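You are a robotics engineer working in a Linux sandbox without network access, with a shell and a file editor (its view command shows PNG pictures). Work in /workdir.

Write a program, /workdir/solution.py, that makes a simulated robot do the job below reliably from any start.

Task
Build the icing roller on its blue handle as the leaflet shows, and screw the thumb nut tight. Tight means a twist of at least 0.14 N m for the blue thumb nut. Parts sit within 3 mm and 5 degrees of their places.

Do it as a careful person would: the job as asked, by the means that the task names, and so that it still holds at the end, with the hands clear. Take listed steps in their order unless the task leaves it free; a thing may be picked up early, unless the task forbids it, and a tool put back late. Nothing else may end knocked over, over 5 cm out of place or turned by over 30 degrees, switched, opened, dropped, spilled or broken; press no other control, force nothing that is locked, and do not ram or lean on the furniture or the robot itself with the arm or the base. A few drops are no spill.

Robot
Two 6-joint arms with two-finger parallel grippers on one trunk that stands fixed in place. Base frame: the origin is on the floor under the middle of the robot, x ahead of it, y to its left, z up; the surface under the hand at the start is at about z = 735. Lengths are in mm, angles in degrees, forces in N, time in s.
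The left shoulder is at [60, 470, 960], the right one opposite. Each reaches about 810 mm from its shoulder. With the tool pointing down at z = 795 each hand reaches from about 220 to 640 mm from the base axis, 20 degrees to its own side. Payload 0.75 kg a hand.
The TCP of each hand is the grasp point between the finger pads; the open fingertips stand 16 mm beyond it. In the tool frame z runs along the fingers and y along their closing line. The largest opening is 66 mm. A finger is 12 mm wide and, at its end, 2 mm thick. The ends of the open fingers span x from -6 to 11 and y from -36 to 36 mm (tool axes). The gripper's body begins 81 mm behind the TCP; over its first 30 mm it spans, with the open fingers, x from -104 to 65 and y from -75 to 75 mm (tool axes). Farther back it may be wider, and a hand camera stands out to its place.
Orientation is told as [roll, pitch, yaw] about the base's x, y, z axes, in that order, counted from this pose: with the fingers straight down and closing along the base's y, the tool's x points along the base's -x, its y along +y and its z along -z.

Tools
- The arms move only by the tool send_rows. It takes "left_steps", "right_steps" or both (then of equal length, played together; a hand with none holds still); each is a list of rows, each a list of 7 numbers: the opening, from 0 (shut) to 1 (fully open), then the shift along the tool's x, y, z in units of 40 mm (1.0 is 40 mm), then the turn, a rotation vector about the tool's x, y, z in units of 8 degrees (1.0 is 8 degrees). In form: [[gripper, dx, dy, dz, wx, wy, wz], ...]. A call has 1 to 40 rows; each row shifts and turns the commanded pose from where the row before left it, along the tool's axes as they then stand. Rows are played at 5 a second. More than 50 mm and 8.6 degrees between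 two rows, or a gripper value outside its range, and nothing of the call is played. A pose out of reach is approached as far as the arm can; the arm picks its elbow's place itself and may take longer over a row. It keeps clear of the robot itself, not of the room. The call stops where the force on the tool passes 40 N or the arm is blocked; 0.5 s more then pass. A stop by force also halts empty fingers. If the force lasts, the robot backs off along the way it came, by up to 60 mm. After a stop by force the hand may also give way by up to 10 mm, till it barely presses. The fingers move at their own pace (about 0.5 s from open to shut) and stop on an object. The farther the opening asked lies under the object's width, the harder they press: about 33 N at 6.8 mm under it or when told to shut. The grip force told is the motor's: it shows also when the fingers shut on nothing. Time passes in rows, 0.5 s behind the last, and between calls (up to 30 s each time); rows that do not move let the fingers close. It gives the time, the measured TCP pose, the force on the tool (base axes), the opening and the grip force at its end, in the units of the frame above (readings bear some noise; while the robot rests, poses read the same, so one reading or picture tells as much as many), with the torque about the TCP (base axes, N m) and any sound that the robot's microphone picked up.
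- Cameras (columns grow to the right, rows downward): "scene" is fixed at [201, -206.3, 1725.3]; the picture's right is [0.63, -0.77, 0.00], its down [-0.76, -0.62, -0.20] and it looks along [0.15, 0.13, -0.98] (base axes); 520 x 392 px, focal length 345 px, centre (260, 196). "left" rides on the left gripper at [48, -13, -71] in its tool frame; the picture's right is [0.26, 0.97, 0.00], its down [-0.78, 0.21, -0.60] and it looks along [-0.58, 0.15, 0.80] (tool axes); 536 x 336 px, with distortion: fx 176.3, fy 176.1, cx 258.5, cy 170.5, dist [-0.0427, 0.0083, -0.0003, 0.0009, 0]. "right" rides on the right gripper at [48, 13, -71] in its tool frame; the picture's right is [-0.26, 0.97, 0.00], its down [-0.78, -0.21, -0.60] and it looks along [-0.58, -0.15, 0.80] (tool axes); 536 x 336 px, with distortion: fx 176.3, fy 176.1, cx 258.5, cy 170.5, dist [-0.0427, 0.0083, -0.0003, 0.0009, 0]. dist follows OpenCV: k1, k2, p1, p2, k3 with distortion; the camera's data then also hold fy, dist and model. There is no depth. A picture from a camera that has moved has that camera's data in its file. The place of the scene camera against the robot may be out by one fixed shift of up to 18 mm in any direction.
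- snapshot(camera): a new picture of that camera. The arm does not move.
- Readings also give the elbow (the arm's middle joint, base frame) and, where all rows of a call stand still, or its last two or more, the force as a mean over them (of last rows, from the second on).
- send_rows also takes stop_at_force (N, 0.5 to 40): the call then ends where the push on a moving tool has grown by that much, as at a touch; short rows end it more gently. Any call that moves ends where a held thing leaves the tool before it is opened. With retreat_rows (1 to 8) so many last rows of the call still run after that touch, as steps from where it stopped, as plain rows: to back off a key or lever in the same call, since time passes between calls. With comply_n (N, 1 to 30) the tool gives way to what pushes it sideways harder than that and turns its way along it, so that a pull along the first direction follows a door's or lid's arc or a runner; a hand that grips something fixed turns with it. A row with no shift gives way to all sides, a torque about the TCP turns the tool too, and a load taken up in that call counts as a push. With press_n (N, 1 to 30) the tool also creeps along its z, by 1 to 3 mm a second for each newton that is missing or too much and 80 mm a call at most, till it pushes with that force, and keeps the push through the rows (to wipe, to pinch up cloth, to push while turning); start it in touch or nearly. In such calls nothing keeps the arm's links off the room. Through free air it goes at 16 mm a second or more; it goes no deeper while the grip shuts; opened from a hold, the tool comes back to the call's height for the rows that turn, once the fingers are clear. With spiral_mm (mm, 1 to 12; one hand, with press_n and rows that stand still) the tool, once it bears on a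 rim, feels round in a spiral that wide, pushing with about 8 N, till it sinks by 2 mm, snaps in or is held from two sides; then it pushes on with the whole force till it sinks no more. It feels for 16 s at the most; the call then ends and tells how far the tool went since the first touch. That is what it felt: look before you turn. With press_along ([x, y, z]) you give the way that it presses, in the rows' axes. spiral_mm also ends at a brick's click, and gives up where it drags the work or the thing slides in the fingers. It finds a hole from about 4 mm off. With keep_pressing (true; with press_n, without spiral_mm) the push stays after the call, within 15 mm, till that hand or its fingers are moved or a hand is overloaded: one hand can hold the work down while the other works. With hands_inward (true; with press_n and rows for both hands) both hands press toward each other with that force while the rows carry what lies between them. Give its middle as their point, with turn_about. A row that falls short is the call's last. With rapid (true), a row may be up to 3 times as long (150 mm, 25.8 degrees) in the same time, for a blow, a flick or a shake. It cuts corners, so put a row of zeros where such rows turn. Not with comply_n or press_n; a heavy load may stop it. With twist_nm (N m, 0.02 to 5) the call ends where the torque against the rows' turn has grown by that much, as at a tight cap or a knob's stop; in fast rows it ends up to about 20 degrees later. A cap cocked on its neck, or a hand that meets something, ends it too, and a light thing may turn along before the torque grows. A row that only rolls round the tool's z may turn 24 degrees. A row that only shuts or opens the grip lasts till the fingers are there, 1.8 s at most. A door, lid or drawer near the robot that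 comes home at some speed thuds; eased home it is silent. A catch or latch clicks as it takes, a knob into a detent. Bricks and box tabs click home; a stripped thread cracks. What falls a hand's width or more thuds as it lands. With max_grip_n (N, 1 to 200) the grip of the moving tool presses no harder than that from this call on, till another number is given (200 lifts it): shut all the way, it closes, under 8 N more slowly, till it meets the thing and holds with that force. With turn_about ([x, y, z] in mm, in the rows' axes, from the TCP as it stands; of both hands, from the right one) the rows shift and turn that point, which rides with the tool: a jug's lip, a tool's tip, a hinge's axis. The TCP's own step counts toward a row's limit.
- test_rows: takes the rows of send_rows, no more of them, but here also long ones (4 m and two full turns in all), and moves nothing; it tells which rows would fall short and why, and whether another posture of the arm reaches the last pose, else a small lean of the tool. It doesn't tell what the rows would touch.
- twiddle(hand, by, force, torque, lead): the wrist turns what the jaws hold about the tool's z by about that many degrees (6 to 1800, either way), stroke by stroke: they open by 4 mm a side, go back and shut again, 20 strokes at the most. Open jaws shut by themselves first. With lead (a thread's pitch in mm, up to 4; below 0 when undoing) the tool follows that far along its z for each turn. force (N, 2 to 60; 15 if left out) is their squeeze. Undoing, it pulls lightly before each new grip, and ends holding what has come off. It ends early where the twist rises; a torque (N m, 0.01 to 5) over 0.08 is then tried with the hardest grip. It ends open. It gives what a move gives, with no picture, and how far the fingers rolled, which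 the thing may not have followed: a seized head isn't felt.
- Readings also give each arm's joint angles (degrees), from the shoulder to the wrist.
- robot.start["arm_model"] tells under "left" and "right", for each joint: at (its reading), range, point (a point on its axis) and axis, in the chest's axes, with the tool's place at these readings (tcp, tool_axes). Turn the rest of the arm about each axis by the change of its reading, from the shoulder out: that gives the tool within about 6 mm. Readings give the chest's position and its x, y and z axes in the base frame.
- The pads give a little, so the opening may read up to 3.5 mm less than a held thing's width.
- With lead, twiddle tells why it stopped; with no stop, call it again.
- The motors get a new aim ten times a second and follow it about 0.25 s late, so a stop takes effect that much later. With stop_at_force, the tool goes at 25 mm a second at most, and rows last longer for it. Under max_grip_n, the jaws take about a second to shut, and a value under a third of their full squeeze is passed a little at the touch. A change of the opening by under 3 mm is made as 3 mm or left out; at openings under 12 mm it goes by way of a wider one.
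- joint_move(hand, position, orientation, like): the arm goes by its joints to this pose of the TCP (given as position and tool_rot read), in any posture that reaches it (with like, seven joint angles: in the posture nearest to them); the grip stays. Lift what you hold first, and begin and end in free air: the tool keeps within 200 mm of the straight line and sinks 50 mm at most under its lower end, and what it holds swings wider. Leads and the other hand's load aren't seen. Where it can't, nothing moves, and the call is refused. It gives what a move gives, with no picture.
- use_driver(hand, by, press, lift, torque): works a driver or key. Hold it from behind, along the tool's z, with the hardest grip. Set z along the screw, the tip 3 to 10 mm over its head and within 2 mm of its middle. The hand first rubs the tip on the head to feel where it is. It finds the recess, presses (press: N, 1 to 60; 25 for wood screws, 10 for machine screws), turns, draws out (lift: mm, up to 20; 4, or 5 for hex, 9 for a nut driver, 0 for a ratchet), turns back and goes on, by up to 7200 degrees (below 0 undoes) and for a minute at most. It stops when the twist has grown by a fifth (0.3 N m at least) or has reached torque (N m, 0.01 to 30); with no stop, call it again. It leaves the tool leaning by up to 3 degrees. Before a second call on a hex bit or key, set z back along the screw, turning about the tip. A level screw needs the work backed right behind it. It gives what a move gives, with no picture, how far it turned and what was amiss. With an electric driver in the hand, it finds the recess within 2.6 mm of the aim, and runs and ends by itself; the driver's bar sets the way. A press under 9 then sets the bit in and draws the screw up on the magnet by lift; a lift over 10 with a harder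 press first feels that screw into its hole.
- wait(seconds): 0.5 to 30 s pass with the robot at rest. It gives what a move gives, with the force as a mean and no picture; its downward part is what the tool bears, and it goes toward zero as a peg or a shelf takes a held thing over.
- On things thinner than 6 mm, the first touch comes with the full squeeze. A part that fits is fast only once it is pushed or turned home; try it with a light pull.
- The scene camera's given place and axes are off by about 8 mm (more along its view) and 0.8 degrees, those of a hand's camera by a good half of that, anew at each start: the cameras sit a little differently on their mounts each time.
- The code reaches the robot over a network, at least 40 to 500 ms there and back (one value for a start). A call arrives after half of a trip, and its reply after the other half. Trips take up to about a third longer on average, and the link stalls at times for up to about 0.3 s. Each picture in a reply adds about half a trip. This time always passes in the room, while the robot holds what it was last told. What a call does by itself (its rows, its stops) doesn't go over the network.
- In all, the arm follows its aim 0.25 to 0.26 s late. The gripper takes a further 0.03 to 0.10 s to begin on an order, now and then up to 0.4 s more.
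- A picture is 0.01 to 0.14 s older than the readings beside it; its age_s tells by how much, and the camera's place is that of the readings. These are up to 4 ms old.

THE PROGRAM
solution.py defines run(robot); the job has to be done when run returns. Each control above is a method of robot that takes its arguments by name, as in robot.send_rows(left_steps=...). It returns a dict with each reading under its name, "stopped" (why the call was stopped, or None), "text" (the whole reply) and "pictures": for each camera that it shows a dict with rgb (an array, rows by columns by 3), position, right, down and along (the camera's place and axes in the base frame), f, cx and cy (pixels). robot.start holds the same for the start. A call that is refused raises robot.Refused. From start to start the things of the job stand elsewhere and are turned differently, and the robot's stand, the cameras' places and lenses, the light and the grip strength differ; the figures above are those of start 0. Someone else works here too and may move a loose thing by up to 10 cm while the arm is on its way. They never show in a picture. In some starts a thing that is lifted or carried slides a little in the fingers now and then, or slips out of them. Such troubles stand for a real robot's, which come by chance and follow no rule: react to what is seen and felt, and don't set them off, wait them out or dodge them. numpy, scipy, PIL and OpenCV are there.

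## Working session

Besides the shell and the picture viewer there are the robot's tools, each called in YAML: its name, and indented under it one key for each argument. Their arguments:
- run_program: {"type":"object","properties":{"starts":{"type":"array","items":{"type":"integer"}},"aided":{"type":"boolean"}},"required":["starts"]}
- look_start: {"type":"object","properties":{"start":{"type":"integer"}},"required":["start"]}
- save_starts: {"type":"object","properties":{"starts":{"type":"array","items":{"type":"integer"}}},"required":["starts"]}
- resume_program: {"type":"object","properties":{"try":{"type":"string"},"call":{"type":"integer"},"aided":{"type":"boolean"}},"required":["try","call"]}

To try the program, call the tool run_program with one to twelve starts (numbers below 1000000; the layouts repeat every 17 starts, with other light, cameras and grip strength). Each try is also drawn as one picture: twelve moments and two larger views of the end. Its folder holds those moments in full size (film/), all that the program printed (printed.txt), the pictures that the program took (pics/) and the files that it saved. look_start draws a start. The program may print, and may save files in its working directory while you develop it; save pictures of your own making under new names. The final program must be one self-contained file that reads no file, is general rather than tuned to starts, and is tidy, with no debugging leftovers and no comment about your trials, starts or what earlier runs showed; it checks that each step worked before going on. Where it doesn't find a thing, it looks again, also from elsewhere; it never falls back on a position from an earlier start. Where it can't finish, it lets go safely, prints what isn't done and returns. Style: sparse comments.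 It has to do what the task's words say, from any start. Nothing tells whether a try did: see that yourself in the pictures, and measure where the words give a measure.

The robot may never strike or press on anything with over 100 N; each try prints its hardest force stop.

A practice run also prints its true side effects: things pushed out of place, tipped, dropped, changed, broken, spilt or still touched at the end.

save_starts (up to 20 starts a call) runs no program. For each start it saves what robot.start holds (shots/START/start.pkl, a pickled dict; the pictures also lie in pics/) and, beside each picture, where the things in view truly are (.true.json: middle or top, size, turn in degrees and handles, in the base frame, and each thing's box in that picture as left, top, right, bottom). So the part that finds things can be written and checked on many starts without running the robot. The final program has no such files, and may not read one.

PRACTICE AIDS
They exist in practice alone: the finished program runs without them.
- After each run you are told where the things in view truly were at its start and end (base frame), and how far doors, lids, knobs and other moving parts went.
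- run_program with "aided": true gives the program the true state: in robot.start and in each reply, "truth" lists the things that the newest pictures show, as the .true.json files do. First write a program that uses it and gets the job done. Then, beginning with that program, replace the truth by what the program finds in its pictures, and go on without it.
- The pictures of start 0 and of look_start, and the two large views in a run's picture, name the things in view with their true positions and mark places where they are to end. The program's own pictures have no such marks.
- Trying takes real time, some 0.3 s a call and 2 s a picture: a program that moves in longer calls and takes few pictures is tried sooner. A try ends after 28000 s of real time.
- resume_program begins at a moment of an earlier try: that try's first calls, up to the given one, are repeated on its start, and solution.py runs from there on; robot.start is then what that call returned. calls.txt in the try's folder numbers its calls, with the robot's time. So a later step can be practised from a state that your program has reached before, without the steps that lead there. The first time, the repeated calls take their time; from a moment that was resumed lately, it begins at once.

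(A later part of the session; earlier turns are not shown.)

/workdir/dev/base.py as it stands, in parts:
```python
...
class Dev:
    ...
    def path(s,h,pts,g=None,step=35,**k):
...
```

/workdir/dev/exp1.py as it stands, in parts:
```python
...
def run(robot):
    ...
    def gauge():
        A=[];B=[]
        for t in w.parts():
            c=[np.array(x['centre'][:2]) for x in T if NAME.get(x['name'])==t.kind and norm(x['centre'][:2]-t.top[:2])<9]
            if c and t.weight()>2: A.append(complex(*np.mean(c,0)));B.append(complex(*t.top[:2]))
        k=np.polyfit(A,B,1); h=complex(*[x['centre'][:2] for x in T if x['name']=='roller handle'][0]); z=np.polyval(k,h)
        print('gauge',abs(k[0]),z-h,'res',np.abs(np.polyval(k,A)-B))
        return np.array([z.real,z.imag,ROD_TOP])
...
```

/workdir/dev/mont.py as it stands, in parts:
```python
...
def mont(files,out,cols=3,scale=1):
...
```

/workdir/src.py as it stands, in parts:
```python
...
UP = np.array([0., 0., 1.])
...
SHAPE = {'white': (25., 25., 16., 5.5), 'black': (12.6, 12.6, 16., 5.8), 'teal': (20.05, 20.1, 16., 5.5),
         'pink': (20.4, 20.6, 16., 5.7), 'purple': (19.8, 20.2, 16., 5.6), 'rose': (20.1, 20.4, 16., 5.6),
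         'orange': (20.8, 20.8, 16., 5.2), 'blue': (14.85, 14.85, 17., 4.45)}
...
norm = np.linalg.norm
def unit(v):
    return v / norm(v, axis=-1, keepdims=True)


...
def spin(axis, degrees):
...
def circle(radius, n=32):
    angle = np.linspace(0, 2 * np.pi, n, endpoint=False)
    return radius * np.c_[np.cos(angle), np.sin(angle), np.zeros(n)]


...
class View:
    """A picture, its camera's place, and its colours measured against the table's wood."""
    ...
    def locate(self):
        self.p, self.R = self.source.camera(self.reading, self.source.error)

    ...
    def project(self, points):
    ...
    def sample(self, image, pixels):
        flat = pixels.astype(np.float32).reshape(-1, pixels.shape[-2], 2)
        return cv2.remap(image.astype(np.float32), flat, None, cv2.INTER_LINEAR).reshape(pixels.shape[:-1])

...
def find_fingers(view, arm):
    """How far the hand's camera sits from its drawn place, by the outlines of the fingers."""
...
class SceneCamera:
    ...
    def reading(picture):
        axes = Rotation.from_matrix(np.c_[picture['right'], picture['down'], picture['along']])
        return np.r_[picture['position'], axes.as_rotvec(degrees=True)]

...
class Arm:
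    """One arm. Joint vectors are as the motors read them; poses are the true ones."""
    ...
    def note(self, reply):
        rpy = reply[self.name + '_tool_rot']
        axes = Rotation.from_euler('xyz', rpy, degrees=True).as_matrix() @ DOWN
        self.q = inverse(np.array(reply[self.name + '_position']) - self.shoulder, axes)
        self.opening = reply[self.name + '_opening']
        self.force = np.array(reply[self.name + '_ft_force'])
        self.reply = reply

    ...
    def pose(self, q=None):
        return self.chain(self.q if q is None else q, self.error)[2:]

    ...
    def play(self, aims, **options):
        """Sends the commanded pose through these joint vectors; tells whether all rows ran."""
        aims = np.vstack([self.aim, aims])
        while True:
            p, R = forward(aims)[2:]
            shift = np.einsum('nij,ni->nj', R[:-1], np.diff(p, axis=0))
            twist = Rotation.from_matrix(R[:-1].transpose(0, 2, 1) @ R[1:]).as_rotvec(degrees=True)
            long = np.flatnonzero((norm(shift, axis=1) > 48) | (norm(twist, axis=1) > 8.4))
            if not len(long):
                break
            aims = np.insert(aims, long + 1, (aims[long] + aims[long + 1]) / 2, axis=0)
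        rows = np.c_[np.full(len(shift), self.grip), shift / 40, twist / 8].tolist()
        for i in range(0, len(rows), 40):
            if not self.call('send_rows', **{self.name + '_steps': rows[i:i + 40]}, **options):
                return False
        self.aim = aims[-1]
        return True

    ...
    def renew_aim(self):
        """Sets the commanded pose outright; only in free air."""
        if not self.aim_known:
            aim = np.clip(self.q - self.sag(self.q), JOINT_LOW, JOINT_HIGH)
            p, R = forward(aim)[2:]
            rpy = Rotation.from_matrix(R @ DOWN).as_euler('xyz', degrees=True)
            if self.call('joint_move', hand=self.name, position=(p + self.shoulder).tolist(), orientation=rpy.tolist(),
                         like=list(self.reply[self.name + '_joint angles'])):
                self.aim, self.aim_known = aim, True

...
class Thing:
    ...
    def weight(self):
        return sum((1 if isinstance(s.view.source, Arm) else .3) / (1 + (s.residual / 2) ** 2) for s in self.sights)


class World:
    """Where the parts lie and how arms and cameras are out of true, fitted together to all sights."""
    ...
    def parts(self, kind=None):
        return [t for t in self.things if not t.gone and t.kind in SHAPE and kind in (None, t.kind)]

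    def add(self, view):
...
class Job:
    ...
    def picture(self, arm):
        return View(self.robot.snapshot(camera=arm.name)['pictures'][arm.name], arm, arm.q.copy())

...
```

```bash
cd /workdir; ls runs runs/009_start0 runs/009_start0/pics | head -150; cat dev/p.sh dev/mont.py dev/t16.py; cat runs/009_start8/printed.txt | tail -60 | cut -c1-260
```

```text
runs:
002_start0
005_start0
006_start0
006_start24
006_start29
006_start3
007_start0
008_start0
008_start3
009_start0
009_start6
009_start8

runs/009_start0:
calls.txt
film
film.png
log.pkl
pics
printed.txt
solution.py

runs/009_start0/pics:
000_left.json
000_left.png
000_right.json
000_right.png
000_scene.json
000_scene.png
006_scene.json
006_scene.png
008_left.json
008_left.png
011_left.json
011_left.png
014_left.json
014_left.png
017_left.json
017_left.png
021_right.json
021_right.png
024_right.json
024_right.png
027_right.json
027_right.png
029_right.json
029_right.png
032_right.json
032_right.png
035_right.json
035_right.png
039_right.json
039_right.png
041_right.json
041_right.png
044_right.json
044_right.png
047_right.json
047_right.png
053_right.json
053_right.png
056_right.json
056_right.png
058_right.json
058_right.png
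061_right.json
061_right.png
069_right.json
069_right.png
082_right.json
082_right.png
085_right.json
085_right.png
088_right.json
088_right.png
091_right.json
091_right.png
093_right.json
093_right.png
096_right.json
096_right.png
098_right.json
098_right.png
104_right.json
104_right.png
116_right.json
116_right.png
119_right.json
119_right.png
121_right.json
121_right.png
125_right.json
125_right.png
127_right.json
127_right.png
129_right.json
129_right.png
132_right.json
132_right.png
136_right.json
136_right.png
148_right.json
148_right.png
151_right.json
151_right.png
153_right.json
153_right.png
156_right.json
156_right.png
158_right.json
158_right.png
160_right.json
160_right.png
162_right.json
162_right.png
167_right.json
167_right.png
178_right.json
178_right.png
181_right.json
181_right.png
183_right.json
183_right.png
187_right.json
187_right.png
189_right.json
189_right.png
191_right.json
191_right.png
193_right.json
193_right.png
196_right.json
196_right.png
206_right.json
206_right.png
210_right.json
210_right.png
212_right.json
212_right.png
216_right.json
216_right.png
218_right.json
218_right.png
220_right.json
220_right.png
223_right.json
223_right.png
226_right.json
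226_right.png
#!/bin/bash
# compact print: keep only the top-most part in truth lines
python - "$@" <<'P'
import sys,re,ast
for l in open(sys.argv[1]):
    l=l.rstrip()
    if l.strip().startswith('truth ['):
        T=ast.literal_eval(l.strip()[6:]); H=[t for t in T if t[0]=='roller']; T=sorted([t for t in T if t[0]!='roller'],key=lambda t:-t[1][2])[:1]
        l='   truth '+' '.join('%s(%g,%g,%g t%g y%g)'%(t[0][:3],*t[1],t[2],t[3]) for t in T+H)
    print(l[:190])
P
import sys,cv2,numpy as np,os
def mont(files,out,cols=3,scale=1):
    ims=[]
    for f in files:
        im=cv2.imread(f) if isinstance(f,str) else f
        if scale!=1: im=cv2.resize(im,None,fx=scale,fy=scale,interpolation=cv2.INTER_CUBIC)
        if isinstance(f,str): cv2.putText(im,os.path.basename(f)[:-4],(3,15),0,0.5,(0,0,255),1)
        ims.append(im)
    H=max(i.shape[0] for i in ims);W=max(i.shape[1] for i in ims)
    rows=(len(ims)+cols-1)//cols
    o=np.zeros((rows*H,cols*W,3),np.uint8)
    for k,i in enumerate(ims): o[k//cols*H:k//cols*H+i.shape[0],k%cols*W:k%cols*W+i.shape[1]]=i
    cv2.imwrite(out,o)
if __name__=='__main__':
    mont(sys.argv[3:],'/workdir/view/m.png',int(sys.argv[1]),float(sys.argv[2]))
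import sys,pickle,time,numpy as np
sys.path.insert(0,'/workdir')
from src import *
np.set_printoptions(precision=2,suppress=True,linewidth=170)
NAME={'white guide ring':'white','pink pearl ring':'rose','black spacer':'black','teal zigzag ring':'teal','purple wave ring':'rose','blue thumb nut':'blue','orange ribbed ring':'orange'}
LAY=pickle.load(open('/workdir/dev/layouts.pkl','rb'))
for s in map(int,sys.argv[1:]):
    log=pickle.load(open(f'/workdir/runs/006_start{s}/log.pkl','rb'))
    class R: start=log[0][1]
    arms={h:Arm(R,h) for h in('left','right')}; sc=SceneCamera(); w=World([*arms.values(),sc])
    pic=R.start['pictures']['scene']; w.add(View(pic,sc,sc.reading(pic))); print(s,'scene',len(w.things))
    cnt={'left':0,'right':0}
    for e in log:
        if e[0]!='snap' or e[1]=='scene': continue
        a=arms[e[1]]; a.note(e[3]); cnt[a.name]+=1
        if cnt[a.name]<4 or cnt[a.name]>12: continue
        t=time.time(); v=View(e[2]['pictures'][e[1]],a,a.q); d=find_fingers(v,a)
        if d is not None: a.finger_shifts.append(d)
        S=w.add(v); print(a.name,len(S),len(w.parts()),len(w.things),np.array([getattr(x,'residual',-1) for x in S]),d,'%.1fs'%(time.time()-t))
    for a in arms.values(): print(a.name,a.error)
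    for t in w.things:
        T=min((np.array(c)-t.top[:2] for (n,c) in LAY[s%17] if NAME.get(n)==t.kind),key=norm)
        print(t.kind,t.top,t.gone,len(t.sights),T,'%.2f'%np.median([x.bluish for x in t.sights]))
    t=time.time();H,sc=w.find_handle();print('handle',H,sc.max(),np.sort(sc)[::-1][[10,50,100,200]],time.time()-t)
   over     [-2.6  0.9  1.7] [-13.1   9.9  -6.6] op 24.7 t 242
   pre      [-0.9 -0.5 -2.9] [-0.8  1.7 -1.9] op 24.7 t 244
   settled  [-0.6  0.9 -0.7] [-7.5  4.5 -5. ] op 24.7 t 250
   truth [('pink p', [417.0, 204.0, 844.0], 0, 102.0), ('black ', [417.0, 204.0, 860.0], 0, -150.0), ('teal z', [417.0, 205.0, 876.0], 0, 52.0), ('black ', [418.0, 206.0, 956.0], 0, 128.0), ('white ', [417.0, 205.0, 828.0], 0, -71.0), ('roller', [417.0, 205.0,
   d1       [ 1.3 -0.4  1.7] [-6.3  4.6 -3.8] op 24.7 t 252
   d4       [ 2.2 -1.1 -0.9] [11.  -8.5  2. ] op 24.7 t 253
   d8       [ 1.8 -0.9  1.9] [ 6.3 -3.6  2.4] op 24.7 t 254
   d12      [ 1.7 -0.3  0.5] [ 4.9 -3.3 -0.4] op 24.7 t 256
   d18      [ 1.8 -0.2 -0.2] [ 1.1 -0.4 -1.6] op 24.7 t 257
   d26      [ 1.2 -0.4 -1.1] [ 4.3 -1.8 -2.7] op 24.7 t 259
   d40      [ 1.1 -0.5  0.5] [-2.7  2.3 -3.6] op 24.7 t 261
   d60      [ 0.  -0.5  0.2] [-2.5  2.1 -4.2] op 24.7 t 263
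   truth [('pink p', [417.0, 205.0, 844.0], 0, 102.0), ('black ', [417.0, 205.0, 860.0], 0, -150.0), ('teal z', [417.0, 205.0, 876.0], 0, 52.0), ('black ', [418.0, 205.0, 892.0], 0, 128.0), ('white ', [417.0, 205.0, 828.0], 0, -71.0), ('roller', [417.0, 205.0,
   truth [('pink p', [416.0, 205.0, 844.0], 0, 102.0), ('black ', [416.0, 205.0, 860.0], 0, -150.0), ('teal z', [416.0, 205.0, 876.0], 0, 52.0), ('black ', [416.0, 205.0, 892.0], 0, 128.0), ('white ', [416.0, 205.0, 828.0], 0, -71.0), ('roller', [417.0, 205.0,
purple [464.9  81.3 751. ] cost 0 lean 0 [-43.2  69.   43.8  -1.2  67.5   3.3]
   hover    [ 0.6 -1.1  4.2] [-16.   15.4  -2.8] op 64.6 t 270
   seen [-0.3 -0.   0.4] [-0.2 -0.1  0. ]
   down     [-0.4  0.1  2.3] [-15.8  14.7   1.5] op 64.6 t 273
   settled  [-0.3  0.6 -0.4] [-14.2  14.5  -0.1] op 64.6 t 274
   low [-0.9  0.7  1.2] miss 0.21
   in tool [ 1.2 -0.1  3.6]
   shut     [ 0.5  0.2 -0.3] [ 7.8 -6.7 -0.5] op 42.7 t 276
   lifted   [ 0.3 -0.1 -2.2] [11.  -9.3 -0.5] op 42.7 t 278
   over     [ 0.3 -2.2  1.7] [ 0.8 -0.8 -1. ] op 42.7 t 282
   pre      [ 1.  -1.9 -3.4] [ 4.9 -3.1 -1.5] op 42.7 t 283
   settled  [ 1.3  0.5 -1.4] [ 6.7 -5.4  2.2] op 42.5 t 289
   truth [('pink p', [416.0, 205.0, 844.0], 0, 102.0), ('black ', [416.0, 205.0, 860.0], 0, -150.0), ('teal z', [416.0, 205.0, 876.0], 0, 52.0), ('black ', [416.0, 205.0, 892.0], 0, 128.0), ('purple', [420.0, 206.0, 955.0], 0, -136.0), ('white ', [416.0, 205.0
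   d1       [ 0.9  0.2 -1.7] [ 4.4 -2.9 -1.3] op 42.5 t 291
   d4       [ 0.6 -1.1 -0.5] [10.9 -8.7  3.4] op 42.5 t 292
   d8       [-0.3  0.5 -1.6] [ 5.1 -3.1 -0.8] op 42.5 t 293
   d12      [ 0.3 -0.5  0.1] [-1.2 -1.8 -1.9] op 42.5 t 294
   d18      [ 0.4  0.  -1.4] [ 7.8 -5.9  0.5] op 42.5 t 296
   d26      [-0.5  0.9 -2.2] [-0.3 -0.2 -2.4] op 42.5 t 298
   d40      [-0.8  1.5 -0.3] [-9.4  5.5 -5.7] op 42.5 t 299
   d44      [0.1 0.4 0.4] [ 1.4 -1.4 -0.8] op 42.5 t 301
   truth [('pink p', [417.0, 205.0, 844.0], 0, 102.0), ('black ', [417.0, 205.0, 860.0], 0, -150.0), ('teal z', [417.0, 206.0, 876.0], 0, 52.0), ('black ', [418.0, 205.0, 892.0], 0, 128.0), ('purple', [419.0, 205.0, 908.0], 0, -136.0), ('white ', [417.0, 205.0
   truth [('pink p', [416.0, 205.0, 844.0], 0, 102.0), ('black ', [416.0, 205.0, 860.0], 0, -150.0), ('teal z', [416.0, 205.0, 876.0], 0, 52.0), ('black ', [416.0, 205.0, 892.0], 0, 128.0), ('purple', [417.0, 205.0, 908.0], 0, -136.0), ('white ', [416.0, 205.0
white [270.6 106.2 751. ] cost 0 lean 0 [-59.3  45.5  92.   -1.   42.9  -3. ]
   hover    [-0.2 -1.3  1.4] [ 4.5 -6.7 -0.5] op 64.4 t 309
   seen [ 0.6 -0.1 -1.4] [0.1 0.2 0. ]
   down     [-0.6  1.2  0. ] [-1.1  4.5 -1.7] op 64.4 t 312
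   settled  [ 0.2 -0.2 -0.7] [-3.8  6.2 -1.9] op 64.4 t 314
   low [ 0.3 -0.3 -0.8] miss 0.45
   in tool [ 1.9 -0.2  3.3]
   shut     [ 1.4  0.3 -0.6] [ 0.8 -0.4  0.2] op 48.2 t 316
   lifted   [-1.7 -0.3 -0.4] [ 2.5 -4.9 -1. ] op 48.2 t 318
   over     [0.7 1.2 0.7] [-4.7  3.6 -4.2] op 48.1 t 321
   pre      [ 2.4 -0.5  0.4] [10.  -8.3  3.2] op 48.1 t 323
   settled  [-0.3 -0.5 -0.2] [ 4.  -3.7 -0.1] op 48.1 t 325
   truth [('white ', [418.0, 204.0, 956.0], 0, -1.0), ('pink p', [416.0, 205.0, 844.0], 0, 102.0), ('black ', [416.0, 205.0, 860.0], 0, -150.0), ('teal z', [416.0, 205.0, 876.0], 0, 52.0), ('black ', [416.0, 205.0, 892.0], 0, 128.0), ('purple', [417.0, 205.0, 
   d1       [ 0.3 -0.3 -1.3] [ 4.9 -3.5  0.8] op 48.1 t 327
   d4       [ 0.2  0.6 -1. ] [-5.3  3.4 -5.8] op 48.1 t 328
   d8       [-1.3  0.9  0.3] [-10.9   8.   -7.4] op 48.1 t 329
   d12      [ 0.3 -0.4 -1.2] [-1.   1.3 -4.1] op 48.1 t 331
   d18      [ 0.   0.1 -1.1] [ 5.2 -3.  -0.1] op 48.1 t 332
   d26      [-0.4 -0.1 -0.6] [-11.4   8.3  -5.5] op 48.1 t 334
   d28      [ 0.2 -0.3  0.1] [-1.9  2.5 -2.5] op 48.1 t 335
   truth [('white ', [419.0, 204.0, 924.0], 0, -1.0), ('pink p', [417.0, 205.0, 844.0], 0, 102.0), ('black ', [417.0, 205.0, 860.0], 0, -150.0), ('teal z', [418.0, 205.0, 876.0], 0, 52.0), ('black ', [418.0, 204.0, 892.0], 0, 128.0), ('purple', [418.0, 204.0, 
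   truth [('white ', [417.0, 205.0, 923.0], 0, 0.0), ('pink p', [416.0, 205.0, 844.0], 0, 102.0), ('black ', [416.0, 205.0, 860.0], 0, -150.0), ('teal z', [416.0, 205.0, 876.0], 0, 52.0), ('black ', [416.0, 205.0, 892.0], 0, 128.0), ('purple', [416.0, 205.0, 9
blue not reachable
```

```bash
cd /workdir; P=runs/009_start0/pics; python dev/mont.py 3 1 $P/032_right.png $P/035_right.png $P/039_right.png $P/041_right.png $P/044_right.png $P/047_right.png $P/053_right.png $P/056_right.png $P/058_right.png; ls $P | grep png | tail -n +50 | tr '\n' ' '
```

```text
183_right.png 187_right.png 189_right.png 191_right.png 193_right.png 196_right.png 206_right.png 210_right.png 212_right.png 216_right.png 218_right.png 220_right.png 223_right.png 226_right.png 236_right.png 239_right.png 241_right.png 245_right.png 247_right.png 250_right.png 252_right.png 254_right.png 257_right.png 259_right.png 261_right.png 264_right.png 266_right.png 268_right.png 270_right.png 272_right.png 274_right.png 276_right.png 278_right.png 281_right.png 285_right.png 287_right.png 289_right.png 
```

View /workdir/view/m.png

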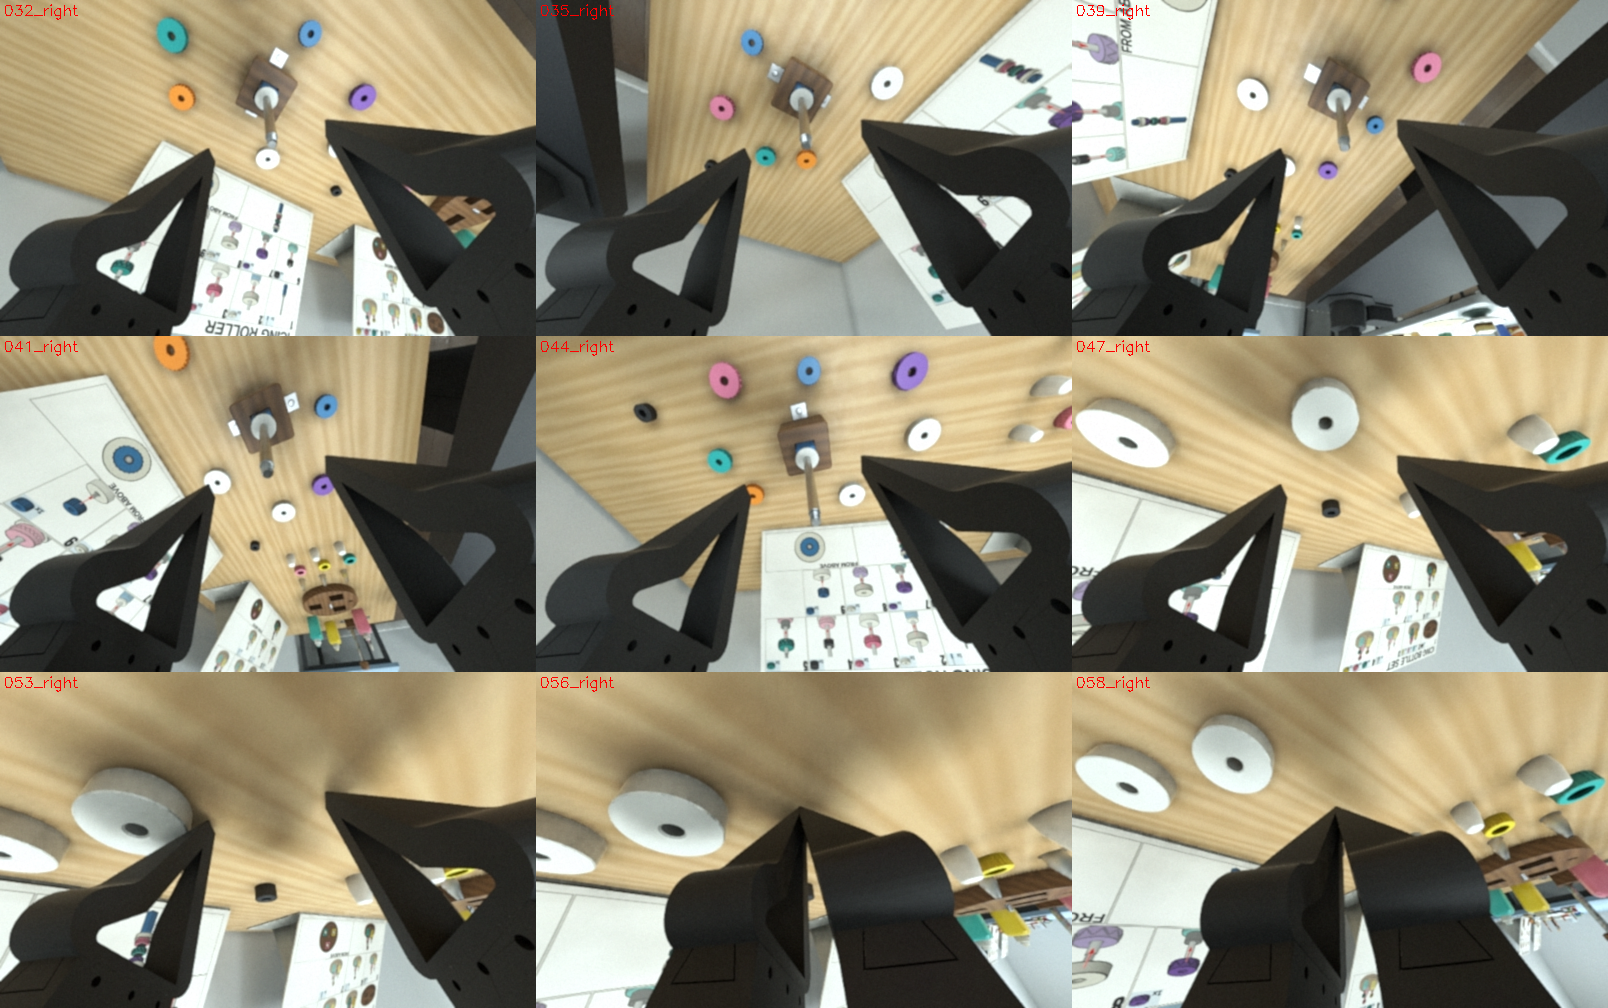

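```bash
cd /workdir; P=runs/009_start0/pics; python dev/mont.py 3 1 $P/088_right.png $P/091_right.png $P/093_right.png $P/096_right.png $P/098_right.png $P/104_right.png $P/116_right.png $P/119_right.png $P/127_right.png $P/129_right.png $P/132_right.png $P/136_right.png
```

```text
(no output)
```

View /workdir/view/m.png

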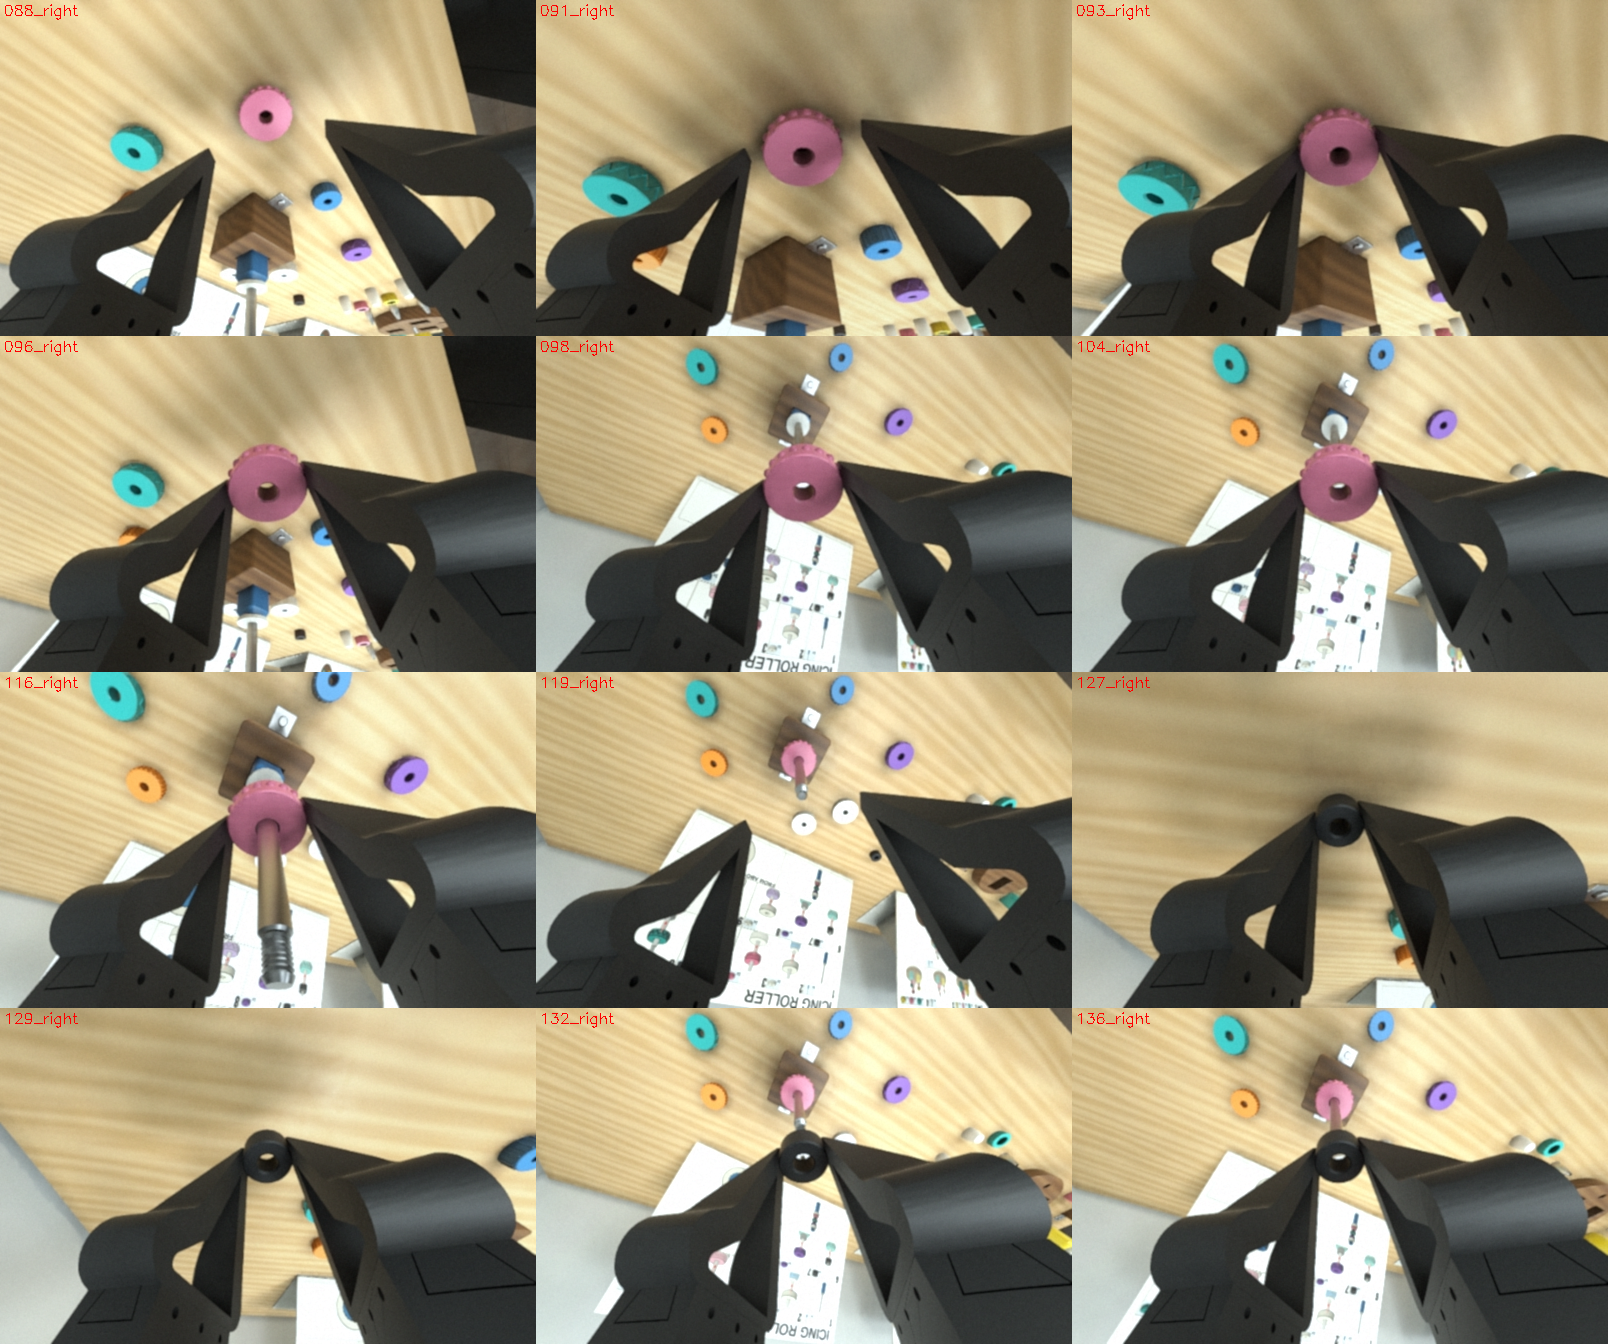

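```bash
cd /workdir; ls runs/009_start8/pics | grep png | tail -n 5; ls runs/009_start6/pics | grep png | tail -n 22 | tr '\n' ' '; P=runs/009_start8/pics; F=$(ls $P/*.png | tail -n 2); python dev/mont.py 2 1.5 $F runs/009_start0/pics/287_right.png runs/009_start0/pics/289_right.png
```

```text
258_left.png
267_left.png
270_left.png
272_left.png
274_left.png
252_right.png 254_right.png 259_right.png 261_right.png 263_right.png 265_right.png 269_right.png 273_right.png 275_right.png 277_right.png 280_right.png 282_right.png 285_right.png 288_right.png 291_right.png 294_right.png 297_right.png 300_right.png 302_right.png 306_right.png 308_right.png 310_right.png 
```

View /workdir/view/m.png

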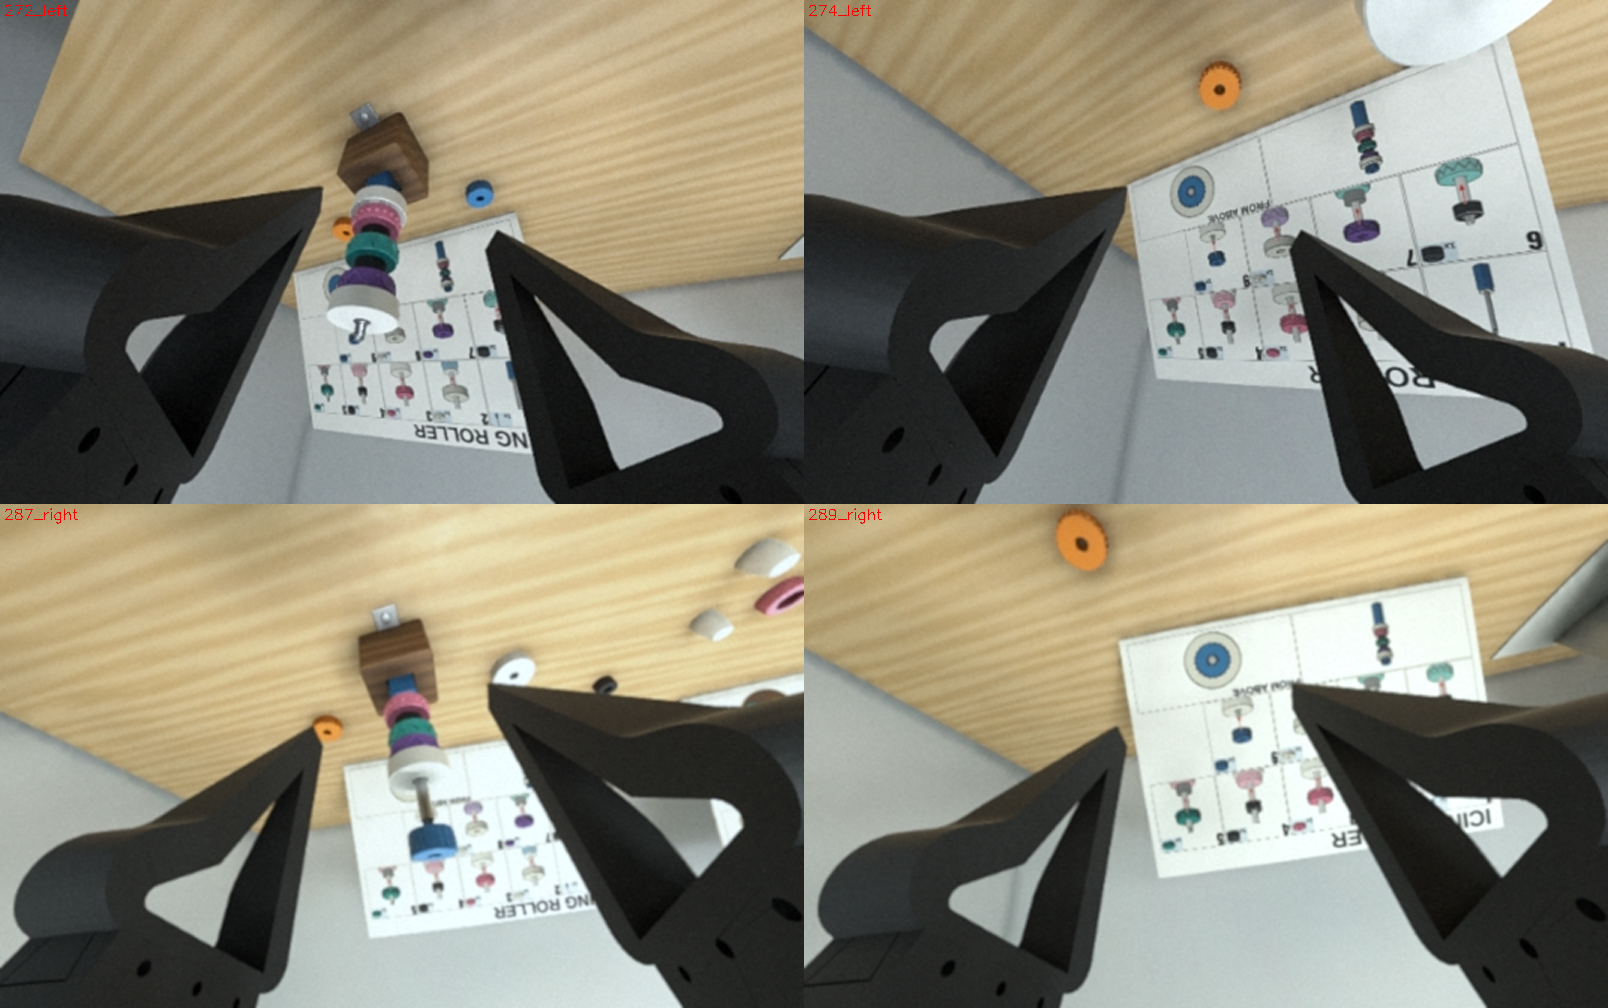

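```bash
cd /workdir; cat > dev/rp.py <<'E'
import sys,pickle,numpy as np
sys.path.insert(0,'/workdir')
import src
from src import *
np.set_printoptions(precision=1,suppress=True,linewidth=190)
NAME={'white guide ring':'white','pink pearl ring':'pink','black spacer':'black','teal zigzag ring':'teal','purple wave ring':'purple','blue thumb nut':'blue','orange ribbed ring':'orange','roller handle':'handle'}
def load(run,ncal=14):
    """returns world, arms, list of (call, view, truth, opening, pose)"""
    log=pickle.load(open(f'/workdir/runs/{run}/log.pkl','rb'))
    class R: start=log[0][2]
    arms={h:Arm(R,h) for h in('right','left')}; sc=SceneCamera(); w=World([*arms.values(),sc]); out=[]; n=0
    for i,(tool,k,r) in enumerate(log):
        if tool in('send_rows','joint_move','twiddle','wait'):
            for a in arms.values():
                if a.name+'_position' in r: a.note(r)
        if tool!='snapshot': continue
        c=k['camera']; pic=r['pictures'][c]; n+=1
        if c=='scene': w.add(View(pic,sc,sc.reading(pic))); continue
        a=arms[c]; v=View(pic,a,a.q.copy()); v.rgb=pic['rgb']; v.call=i; v.opening=a.opening; v.truth=r.get('truth',[])
        if n<=ncal:
            if len(a.finger_shifts)<5 and a.opening>60:
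                d=find_fingers(v,a); a.finger_shifts+=[] if d is None else [d]
            w.add(v)
        out.append(v)
    for v in out: v.locate()
    A=[];B=[]
    T=[x for v in out[:ncal-1] for x in v.truth]
    for t in w.parts():
        c=[np.array(x['centre'][:2]) for x in T if NAME.get(x['name'],'').replace('pink','rose').replace('purple','rose')==t.kind and norm(x['centre'][:2]-t.top[:2])<9]
        if c and t.weight()>2: A.append(complex(*np.mean(c,0)));B.append(complex(*t.top[:2]))
    k=np.polyfit(A,B,1)
    def g(c): z=np.polyval(k,complex(*c[:2])); return np.array([z.real,z.imag,c[2]])
    for v in out: v.T=[(NAME[x['name']],g(x['centre']),x) for x in v.truth if x['name'] in NAME]
    return w,arms,out
if __name__=='__main__':
    for run in sys.argv[1:]:
        w,arms,out=load(run)
        for a in arms.values(): a.robot=None
        pickle.dump((w,arms,out),open(f'/tmp/{run}.pkl','wb'))
        print(run,len(out),[t for t in out[10].T if t[0]=='handle'])
E
export OMP_NUM_THREADS=1; (python dev/rp.py 009_start0 009_start8 & python dev/rp.py 009_start6; wait); ls -la /tmp/009*; free -g | head -2
```

```text
009_start6 83 [('handle', array([ 395.5, -148.1,  842. ]), {'name': 'roller handle', 'centre': [390.0, -150.0, 842.0], 'size': [30.0, 30.0, 204.0], 'yaw': -90.0, 'tilt': 0, 'foot_top_z': [740.0, 944.0]})]
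009_start0 82 [('handle', array([ 439.4, -151.5,  842. ]), {'name': 'roller handle', 'centre': [440.0, -150.0, 842.0], 'size': [30.0, 30.0, 204.0], 'yaw': -90.0, 'tilt': 0, 'foot_top_z': [740.0, 944.0]})]
009_start8 72 [('handle', array([418.2, 204.2, 842. ]), {'name': 'roller handle', 'centre': [417.0, 205.0, 842.0], 'size': [30.0, 30.0, 204.0], 'yaw': -45.0, 'tilt': 0, 'foot_top_z': [740.0, 944.0]})]
-rw-r--r-- 1 agent agent 419378445 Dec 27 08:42 /tmp/009_start0.pkl
-rw-r--r-- 1 agent agent 424425129 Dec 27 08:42 /tmp/009_start6.pkl
-rw-r--r-- 1 agent agent 368863512 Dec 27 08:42 /tmp/009_start8.pkl
               total        used        free      shared  buff/cache   available
Mem:               3           0           1           0           1           3
```

```bash
cd /workdir; cat > dev/edge.py <<'E'
from src import *

def ring_edges(eye, shape):
    """Points and tangents of the edges that are seen of a ring, in its own axes."""
    face, side, height, bore = shape
    ring = circle(1, 48)
    under = (bore * ring - eye)[:, :2] * eye[2] / (eye[2] + height) + eye[:2]
    parts = [face * ring, (side * ring - height * UP)[ring @ eye > side],
             bore * ring[::2], (bore * ring - height * UP)[norm(under, axis=1) < .75 * bore][::2]]
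    points = np.vstack(parts[:4 if bore else 2])
    return points, unit(np.cross(UP, points)), np.concatenate([np.full(len(p),i) for i,p in enumerate(parts[:4 if bore else 2])])


def trace_ring(view, shape, top, axes, reach, hidden=None, dbg=None):
    points, tangents, part = ring_edges((view.p - top) @ axes, shape)
    def pixels(x, points=points):
        tilted = (points + 8*UP) @ np.swapaxes(spin(1, x[..., 3]), -1, -2) - 8*UP
        return view.project(top + (tilted + x[..., None, :3]) @ axes.T)
    reach = np.array(reach, float)
    x = np.zeros(4)
    normal = unit((pixels(x, points + .01 * tangents) - pixels(x))[:, ::-1] * [1, -1])
    shown = np.ones(len(points), bool) if hidden is None else view.sample(hidden, pixels(x)) < .5
    cell = 1.6 * norm(top - view.p) / view.focal[0]
    steps = [np.linspace(-r, r, 2 * int(r / s) + 1) * (r >= s) for r, s in zip(reach, (cell, cell, 1.5*cell, 6))]
    grid = np.stack(np.meshgrid(*steps), -1).reshape(-1, 4)
    tried = pixels(grid)
    smooth = np.log(cv2.GaussianBlur(view.light, (0, 0), .8) + 3)
    jump = norm([view.sample(plane, tried + 1.5 * normal) - view.sample(plane, tried - 1.5 * normal) for plane in np.moveaxis(smooth, 2, 0)], axis=0)
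    score = np.sqrt(np.minimum(jump, 1))[:, shown].mean(1) - .01 * ((grid / reach) ** 2).sum(1)
    x = grid[score.argmax()]
    x0 = x
    for width in (3.5, 3, 2.5):
        start = pixels(x)
        line = start[:, None] + np.linspace(-width, width, 17)[:, None] * normal[:, None]
        profile = np.stack([view.sample(plane, line) for plane in np.moveaxis(view.light, 2, 0)], -1)
        a, b = profile[:, :2].mean(1, keepdims=True), profile[:, -2:].mean(1, keepdims=True)
        share = ((profile - a) * (b - a)).sum(2) / (((b - a) ** 2).sum(2) + 1e-6)
        edge = width - width / 8 * (np.clip(share, 0, 1).sum(1) - .5)
        contrast = norm(np.log((b + 3) / (a + 3))[:, 0], axis=1)
        weight = shown * np.clip(contrast / .5, 0, 1) * (abs(np.diff(share)).sum(1) < 1.6)
        fit = least_squares(lambda s: np.r_[weight * (((pixels(s) - start) * normal).sum(1) - edge), .6 * s / reach], x, loss='cauchy', f_scale=.4)
        x = fit.x
    miss = ((pixels(x) - start) * normal).sum(1) - edge
    good = (weight > .3) & (abs(miss) < .7)
    if dbg is not None: dbg.update(px=pixels(x), good=good, miss=miss, weight=weight, part=part, x0=x0, normal=normal, score=score.max())
    return x, good.sum() / shown.sum()
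E
cat > dev/t19.py <<'E'
import sys,time; sys.path.insert(0,'/workdir/dev'); from rp import *; from edge import *
tiles=[]
for run in sys.argv[1:]:
    w,arms,V=pickle.load(open(f'/tmp/{run}.pkl','rb')); last=None
    for v in V[13:]:
        p,R=v.source.pose(v.reading)
        c=[t for t in v.T if t[0]!='handle' and norm(t[1]-p-12*R[:,2])<7]
        if not c: continue
        kind,cen,raw=c[0]; H=[t[1] for t in v.T if t[0]=='handle']
        if H and norm((H[0]-cen)[:2])<10 and cen[2]<951: continue
        sh=SHAPE[kind]; top=cen+sh[2]/2*UP; y=R[:,1]*[1,1,0]; y=unit(y); axes=np.c_[np.cross(y,UP),y,UP]
        top=top-y*((top-p)@y)
        d={}; t=time.time(); off=np.array([3,0,-2.]); x,q=trace_ring(v,sh,top+axes@off,axes,(8,1,8,13),dbg=d); x[:3]+=off
        tool=(top+axes@x[:3]-p)@R
        print('%s %3d %-6s op%.0f z%.0f'%(run[-1],v.call,kind,v.opening,cen[2]),x,'tool',tool,'q %.2f sc %.2f'%(q,d['score']),np.array([np.median(d['miss'][(d['part']==k)&(d['weight']>.3)]) if ((d['part']==k)&(d['weight']>.3)).any() else 0 for k in range(4)]))
        c0=v.project(top-8*UP).astype(int)-56; im=cv2.resize(np.ascontiguousarray(v.rgb[c0[1]:c0[1]+112,c0[0]:c0[0]+112,::-1]),None,fx=2,fy=2,interpolation=cv2.INTER_CUBIC)
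        for px,g in zip(d['px'],d['good']): cv2.circle(im,tuple(np.round((px-c0+.5)*2-.5).astype(int)),0 if g else 1,(0,255,0) if g else (0,0,255),-1)
        cv2.putText(im,str(v.call),(3,15),0,.5,(0,0,255),1); tiles.append(im)
from mont import mont; mont(tiles[:42],'/workdir/view/m.png',7)
E
export OMP_NUM_THREADS=1; python dev/t19.py 009_start6
```

```text
6  37 white  op66 z743 [ 1.1  0.3 -1.2 -1.4] tool [-0.3  0.3  7. ] q 0.90 sc 0.91 [ 0.  -0.1  0.3  0. ]
6  39 white  op47 z743 [ 0.7 -0.2 -0.7 -0.9] tool [ 0.7 -0.2  6.6] q 0.86 sc 0.88 [ 0.  -0.1  0.3  0. ]
6  41 white  op47 z798 [ 0.9 -0.1 -0.5 -0.6] tool [ 0.9 -0.1  6.6] q 0.86 sc 0.78 [ 0.  -0.   0.2  0. ]
6  43 white  op47 z977 [ 1.3 -0.1 -1.2 -1.1] tool [ 0.7 -0.1  6.8] q 0.79 sc 0.81 [ 0.1 -0.1 -0.1  0. ]
6  49 white  op47 z957 [ 1.1 -0.1 -1.1 -1.3] tool [ 0.7 -0.1  6.8] q 0.84 sc 0.82 [ 0.1  0.  -0.1  0. ]
6  68 pink   op66 z743 [-0.2 -1.1  0.4 -0.9] tool [-0.7 -1.1  7.6] q 0.95 sc 0.84 [-0.1  0.1  0.1  0. ]
6  70 pink   op43 z743 [ 1.  -0.2  0.4 -1.4] tool [-1.3 -0.2  8.2] q 0.90 sc 0.87 [-0.1  0.2  0.2  0. ]
6  72 pink   op43 z803 [ 1.9 -0.3 -1.3 -0.3] tool [-2.3 -0.3  9.5] q 0.87 sc 0.90 [-0.   0.   0.2  0. ]
6  74 pink   op43 z980 [ 2.  -0.3 -1.  -0.7] tool [-2.4 -0.3  9.7] q 0.82 sc 0.93 [ 0.  -0.1  0.2  0. ]
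6  81 pink   op43 z959 [ 2.1 -0.2 -0.9 -0.7] tool [-2.3 -0.2  9.5] q 0.80 sc 0.92 [ 0.  -0.   0.2  0. ]
6  98 black  op49 z743 [-2.   1.  -0.6  0.1] tool [3.6 1.  4.6] q 0.88 sc 0.89 [-0.1 -0.1  0.3  0. ]
6 100 black  op25 z743 [-1.2 -0.1  0.6  1.3] tool [ 3.5 -0.   4.5] q 0.72 sc 0.77 [-0.1 -0.   0.4  0. ]
6 102 black  op25 z794 [-0.8  0.  -0.2  0.4] tool [3.2 0.  5.1] q 0.63 sc 0.84 [-0.1 -0.   0.5  0. ]
6 104 black  op25 z977 [-0.5  0.1  1.  -0.8] tool [3.  0.1 5.4] q 0.56 sc 0.86 [-0.   0.   0.2  0. ]
6 111 black  op25 z957 [-0.5 -0.   0.8 -0.1] tool [ 3.  -0.   5.3] q 0.56 sc 0.86 [-0.  0. -0.  0.]
6 131 black  op50 z743 [-1.  -0.1  1.   0.6] tool [ 2.1 -0.1  3.3] q 0.87 sc 0.89 [ 0.1 -0.1  0.2  0. ]
6 133 black  op25 z743 [-0.7  0.2  0.9 -0.6] tool [1.9 0.2 3.4] q 0.71 sc 0.83 [-0.1  0.1  0.2  0. ]
6 135 black  op25 z801 [-0.1  0.1  0.1 -0.5] tool [1.5 0.1 4.1] q 0.62 sc 0.81 [-0.  -0.  -0.1  0. ]
6 137 black  op25 z975 [-0.3  0.1  1.6  0.2] tool [1.5 0.1 4. ] q 0.54 sc 0.86 [0.  0.  0.1 0. ]
6 142 black  op25 z957 [-1.3  0.   0.6  0.3] tool [1.5 0.1 4.1] q 0.52 sc 0.83 [ 0.  -0.   0.2  0. ]
6 163 purple op65 z743 [ 0.2 -0.6  0.9 -1.6] tool [ 2.7 -0.6  3.1] q 0.93 sc 0.92 [ 0.  -0.1 -0.   0. ]
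6 165 purple op43 z743 [ 0.5  0.1  0.5 -2.7] tool [2.2 0.1 3.6] q 0.91 sc 0.93 [ 0.  -0.1 -0.1  0. ]
6 167 purple op43 z802 [ 0.3  0.   0.9 -3.2] tool [2.3 0.  3.6] q 0.80 sc 0.93 [ 0.1 -0.1 -0.3  0. ]
6 169 purple op43 z978 [-1.1  0.1  1.1 -3.2] tool [2.3 0.1 3.6] q 0.68 sc 0.93 [ 0.1 -0.1 -0.4  0. ]
6 175 purple op43 z957 [-0.8 -0.   1.1 -2.9] tool [ 2.3 -0.   3.7] q 0.70 sc 0.93 [ 0.1 -0.1 -0.4  0. ]
6 191 white  op65 z743 [ 1.6 -1.3 -1.5 -2.1] tool [ 0.4 -1.3  5.3] q 0.98 sc 0.97 [-0.  -0.1  0.1  0. ]
6 193 white  op49 z743 [ 1.7 -0.1 -1.2 -2. ] tool [ 0.3 -0.1  5.1] q 0.97 sc 0.96 [ 0.  -0.1  0.1  0. ]
6 195 white  op49 z805 [ 0.6 -0.1 -0.7 -2.1] tool [ 0.4 -0.1  4.9] q 0.87 sc 0.89 [-0.1  0.   0.   0. ]
6 197 white  op48 z977 [-0.2  0.  -0.7 -1. ] tool [0.3 0.  4.8] q 0.78 sc 0.87 [ 0.1 -0.1 -0.3  0. ]
6 202 white  op48 z956 [-0.3 -0.  -0.3 -0.6] tool [ 0.3 -0.   4.7] q 0.76 sc 0.86 [ 0.   0.  -0.3  0. ]
6 220 blue   op54 z743 [ 0.  -0.5  2.9 -2.2] tool [ 1.7 -0.5  2.2] q 0.99 sc 0.94 [ 0.  -0.  -0.1  0. ]
6 222 blue   op29 z744 [-0.4  0.3  2.2 -2.2] tool [1.5 0.3 1.9] q 0.82 sc 0.95 [-0. -0.  0.  0.]
6 224 blue   op29 z808 [-0.1  0.2  2.1 -3.2] tool [1.1 0.2 2.2] q 0.76 sc 0.94 [-0.  -0.   0.1  0. ]
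6 226 blue   op29 z978 [-1.4  0.2  1.8 -2.1] tool [1.2 0.3 2.3] q 0.71 sc 0.95 [-0.   0.1  0.1  0. ]
6 230 blue   op29 z959 [-1.6  0.2  1.6 -2.4] tool [1.1 0.2 2.4] q 0.73 sc 0.94 [0.  0.  0.1 0. ]
6 235 blue   op29 z952 [-2.6  0.1  2.2 -1.2] tool [1.1 0.1 2.5] q 0.73 sc 0.95 [-0.   0.1 -0.1  0. ]
```

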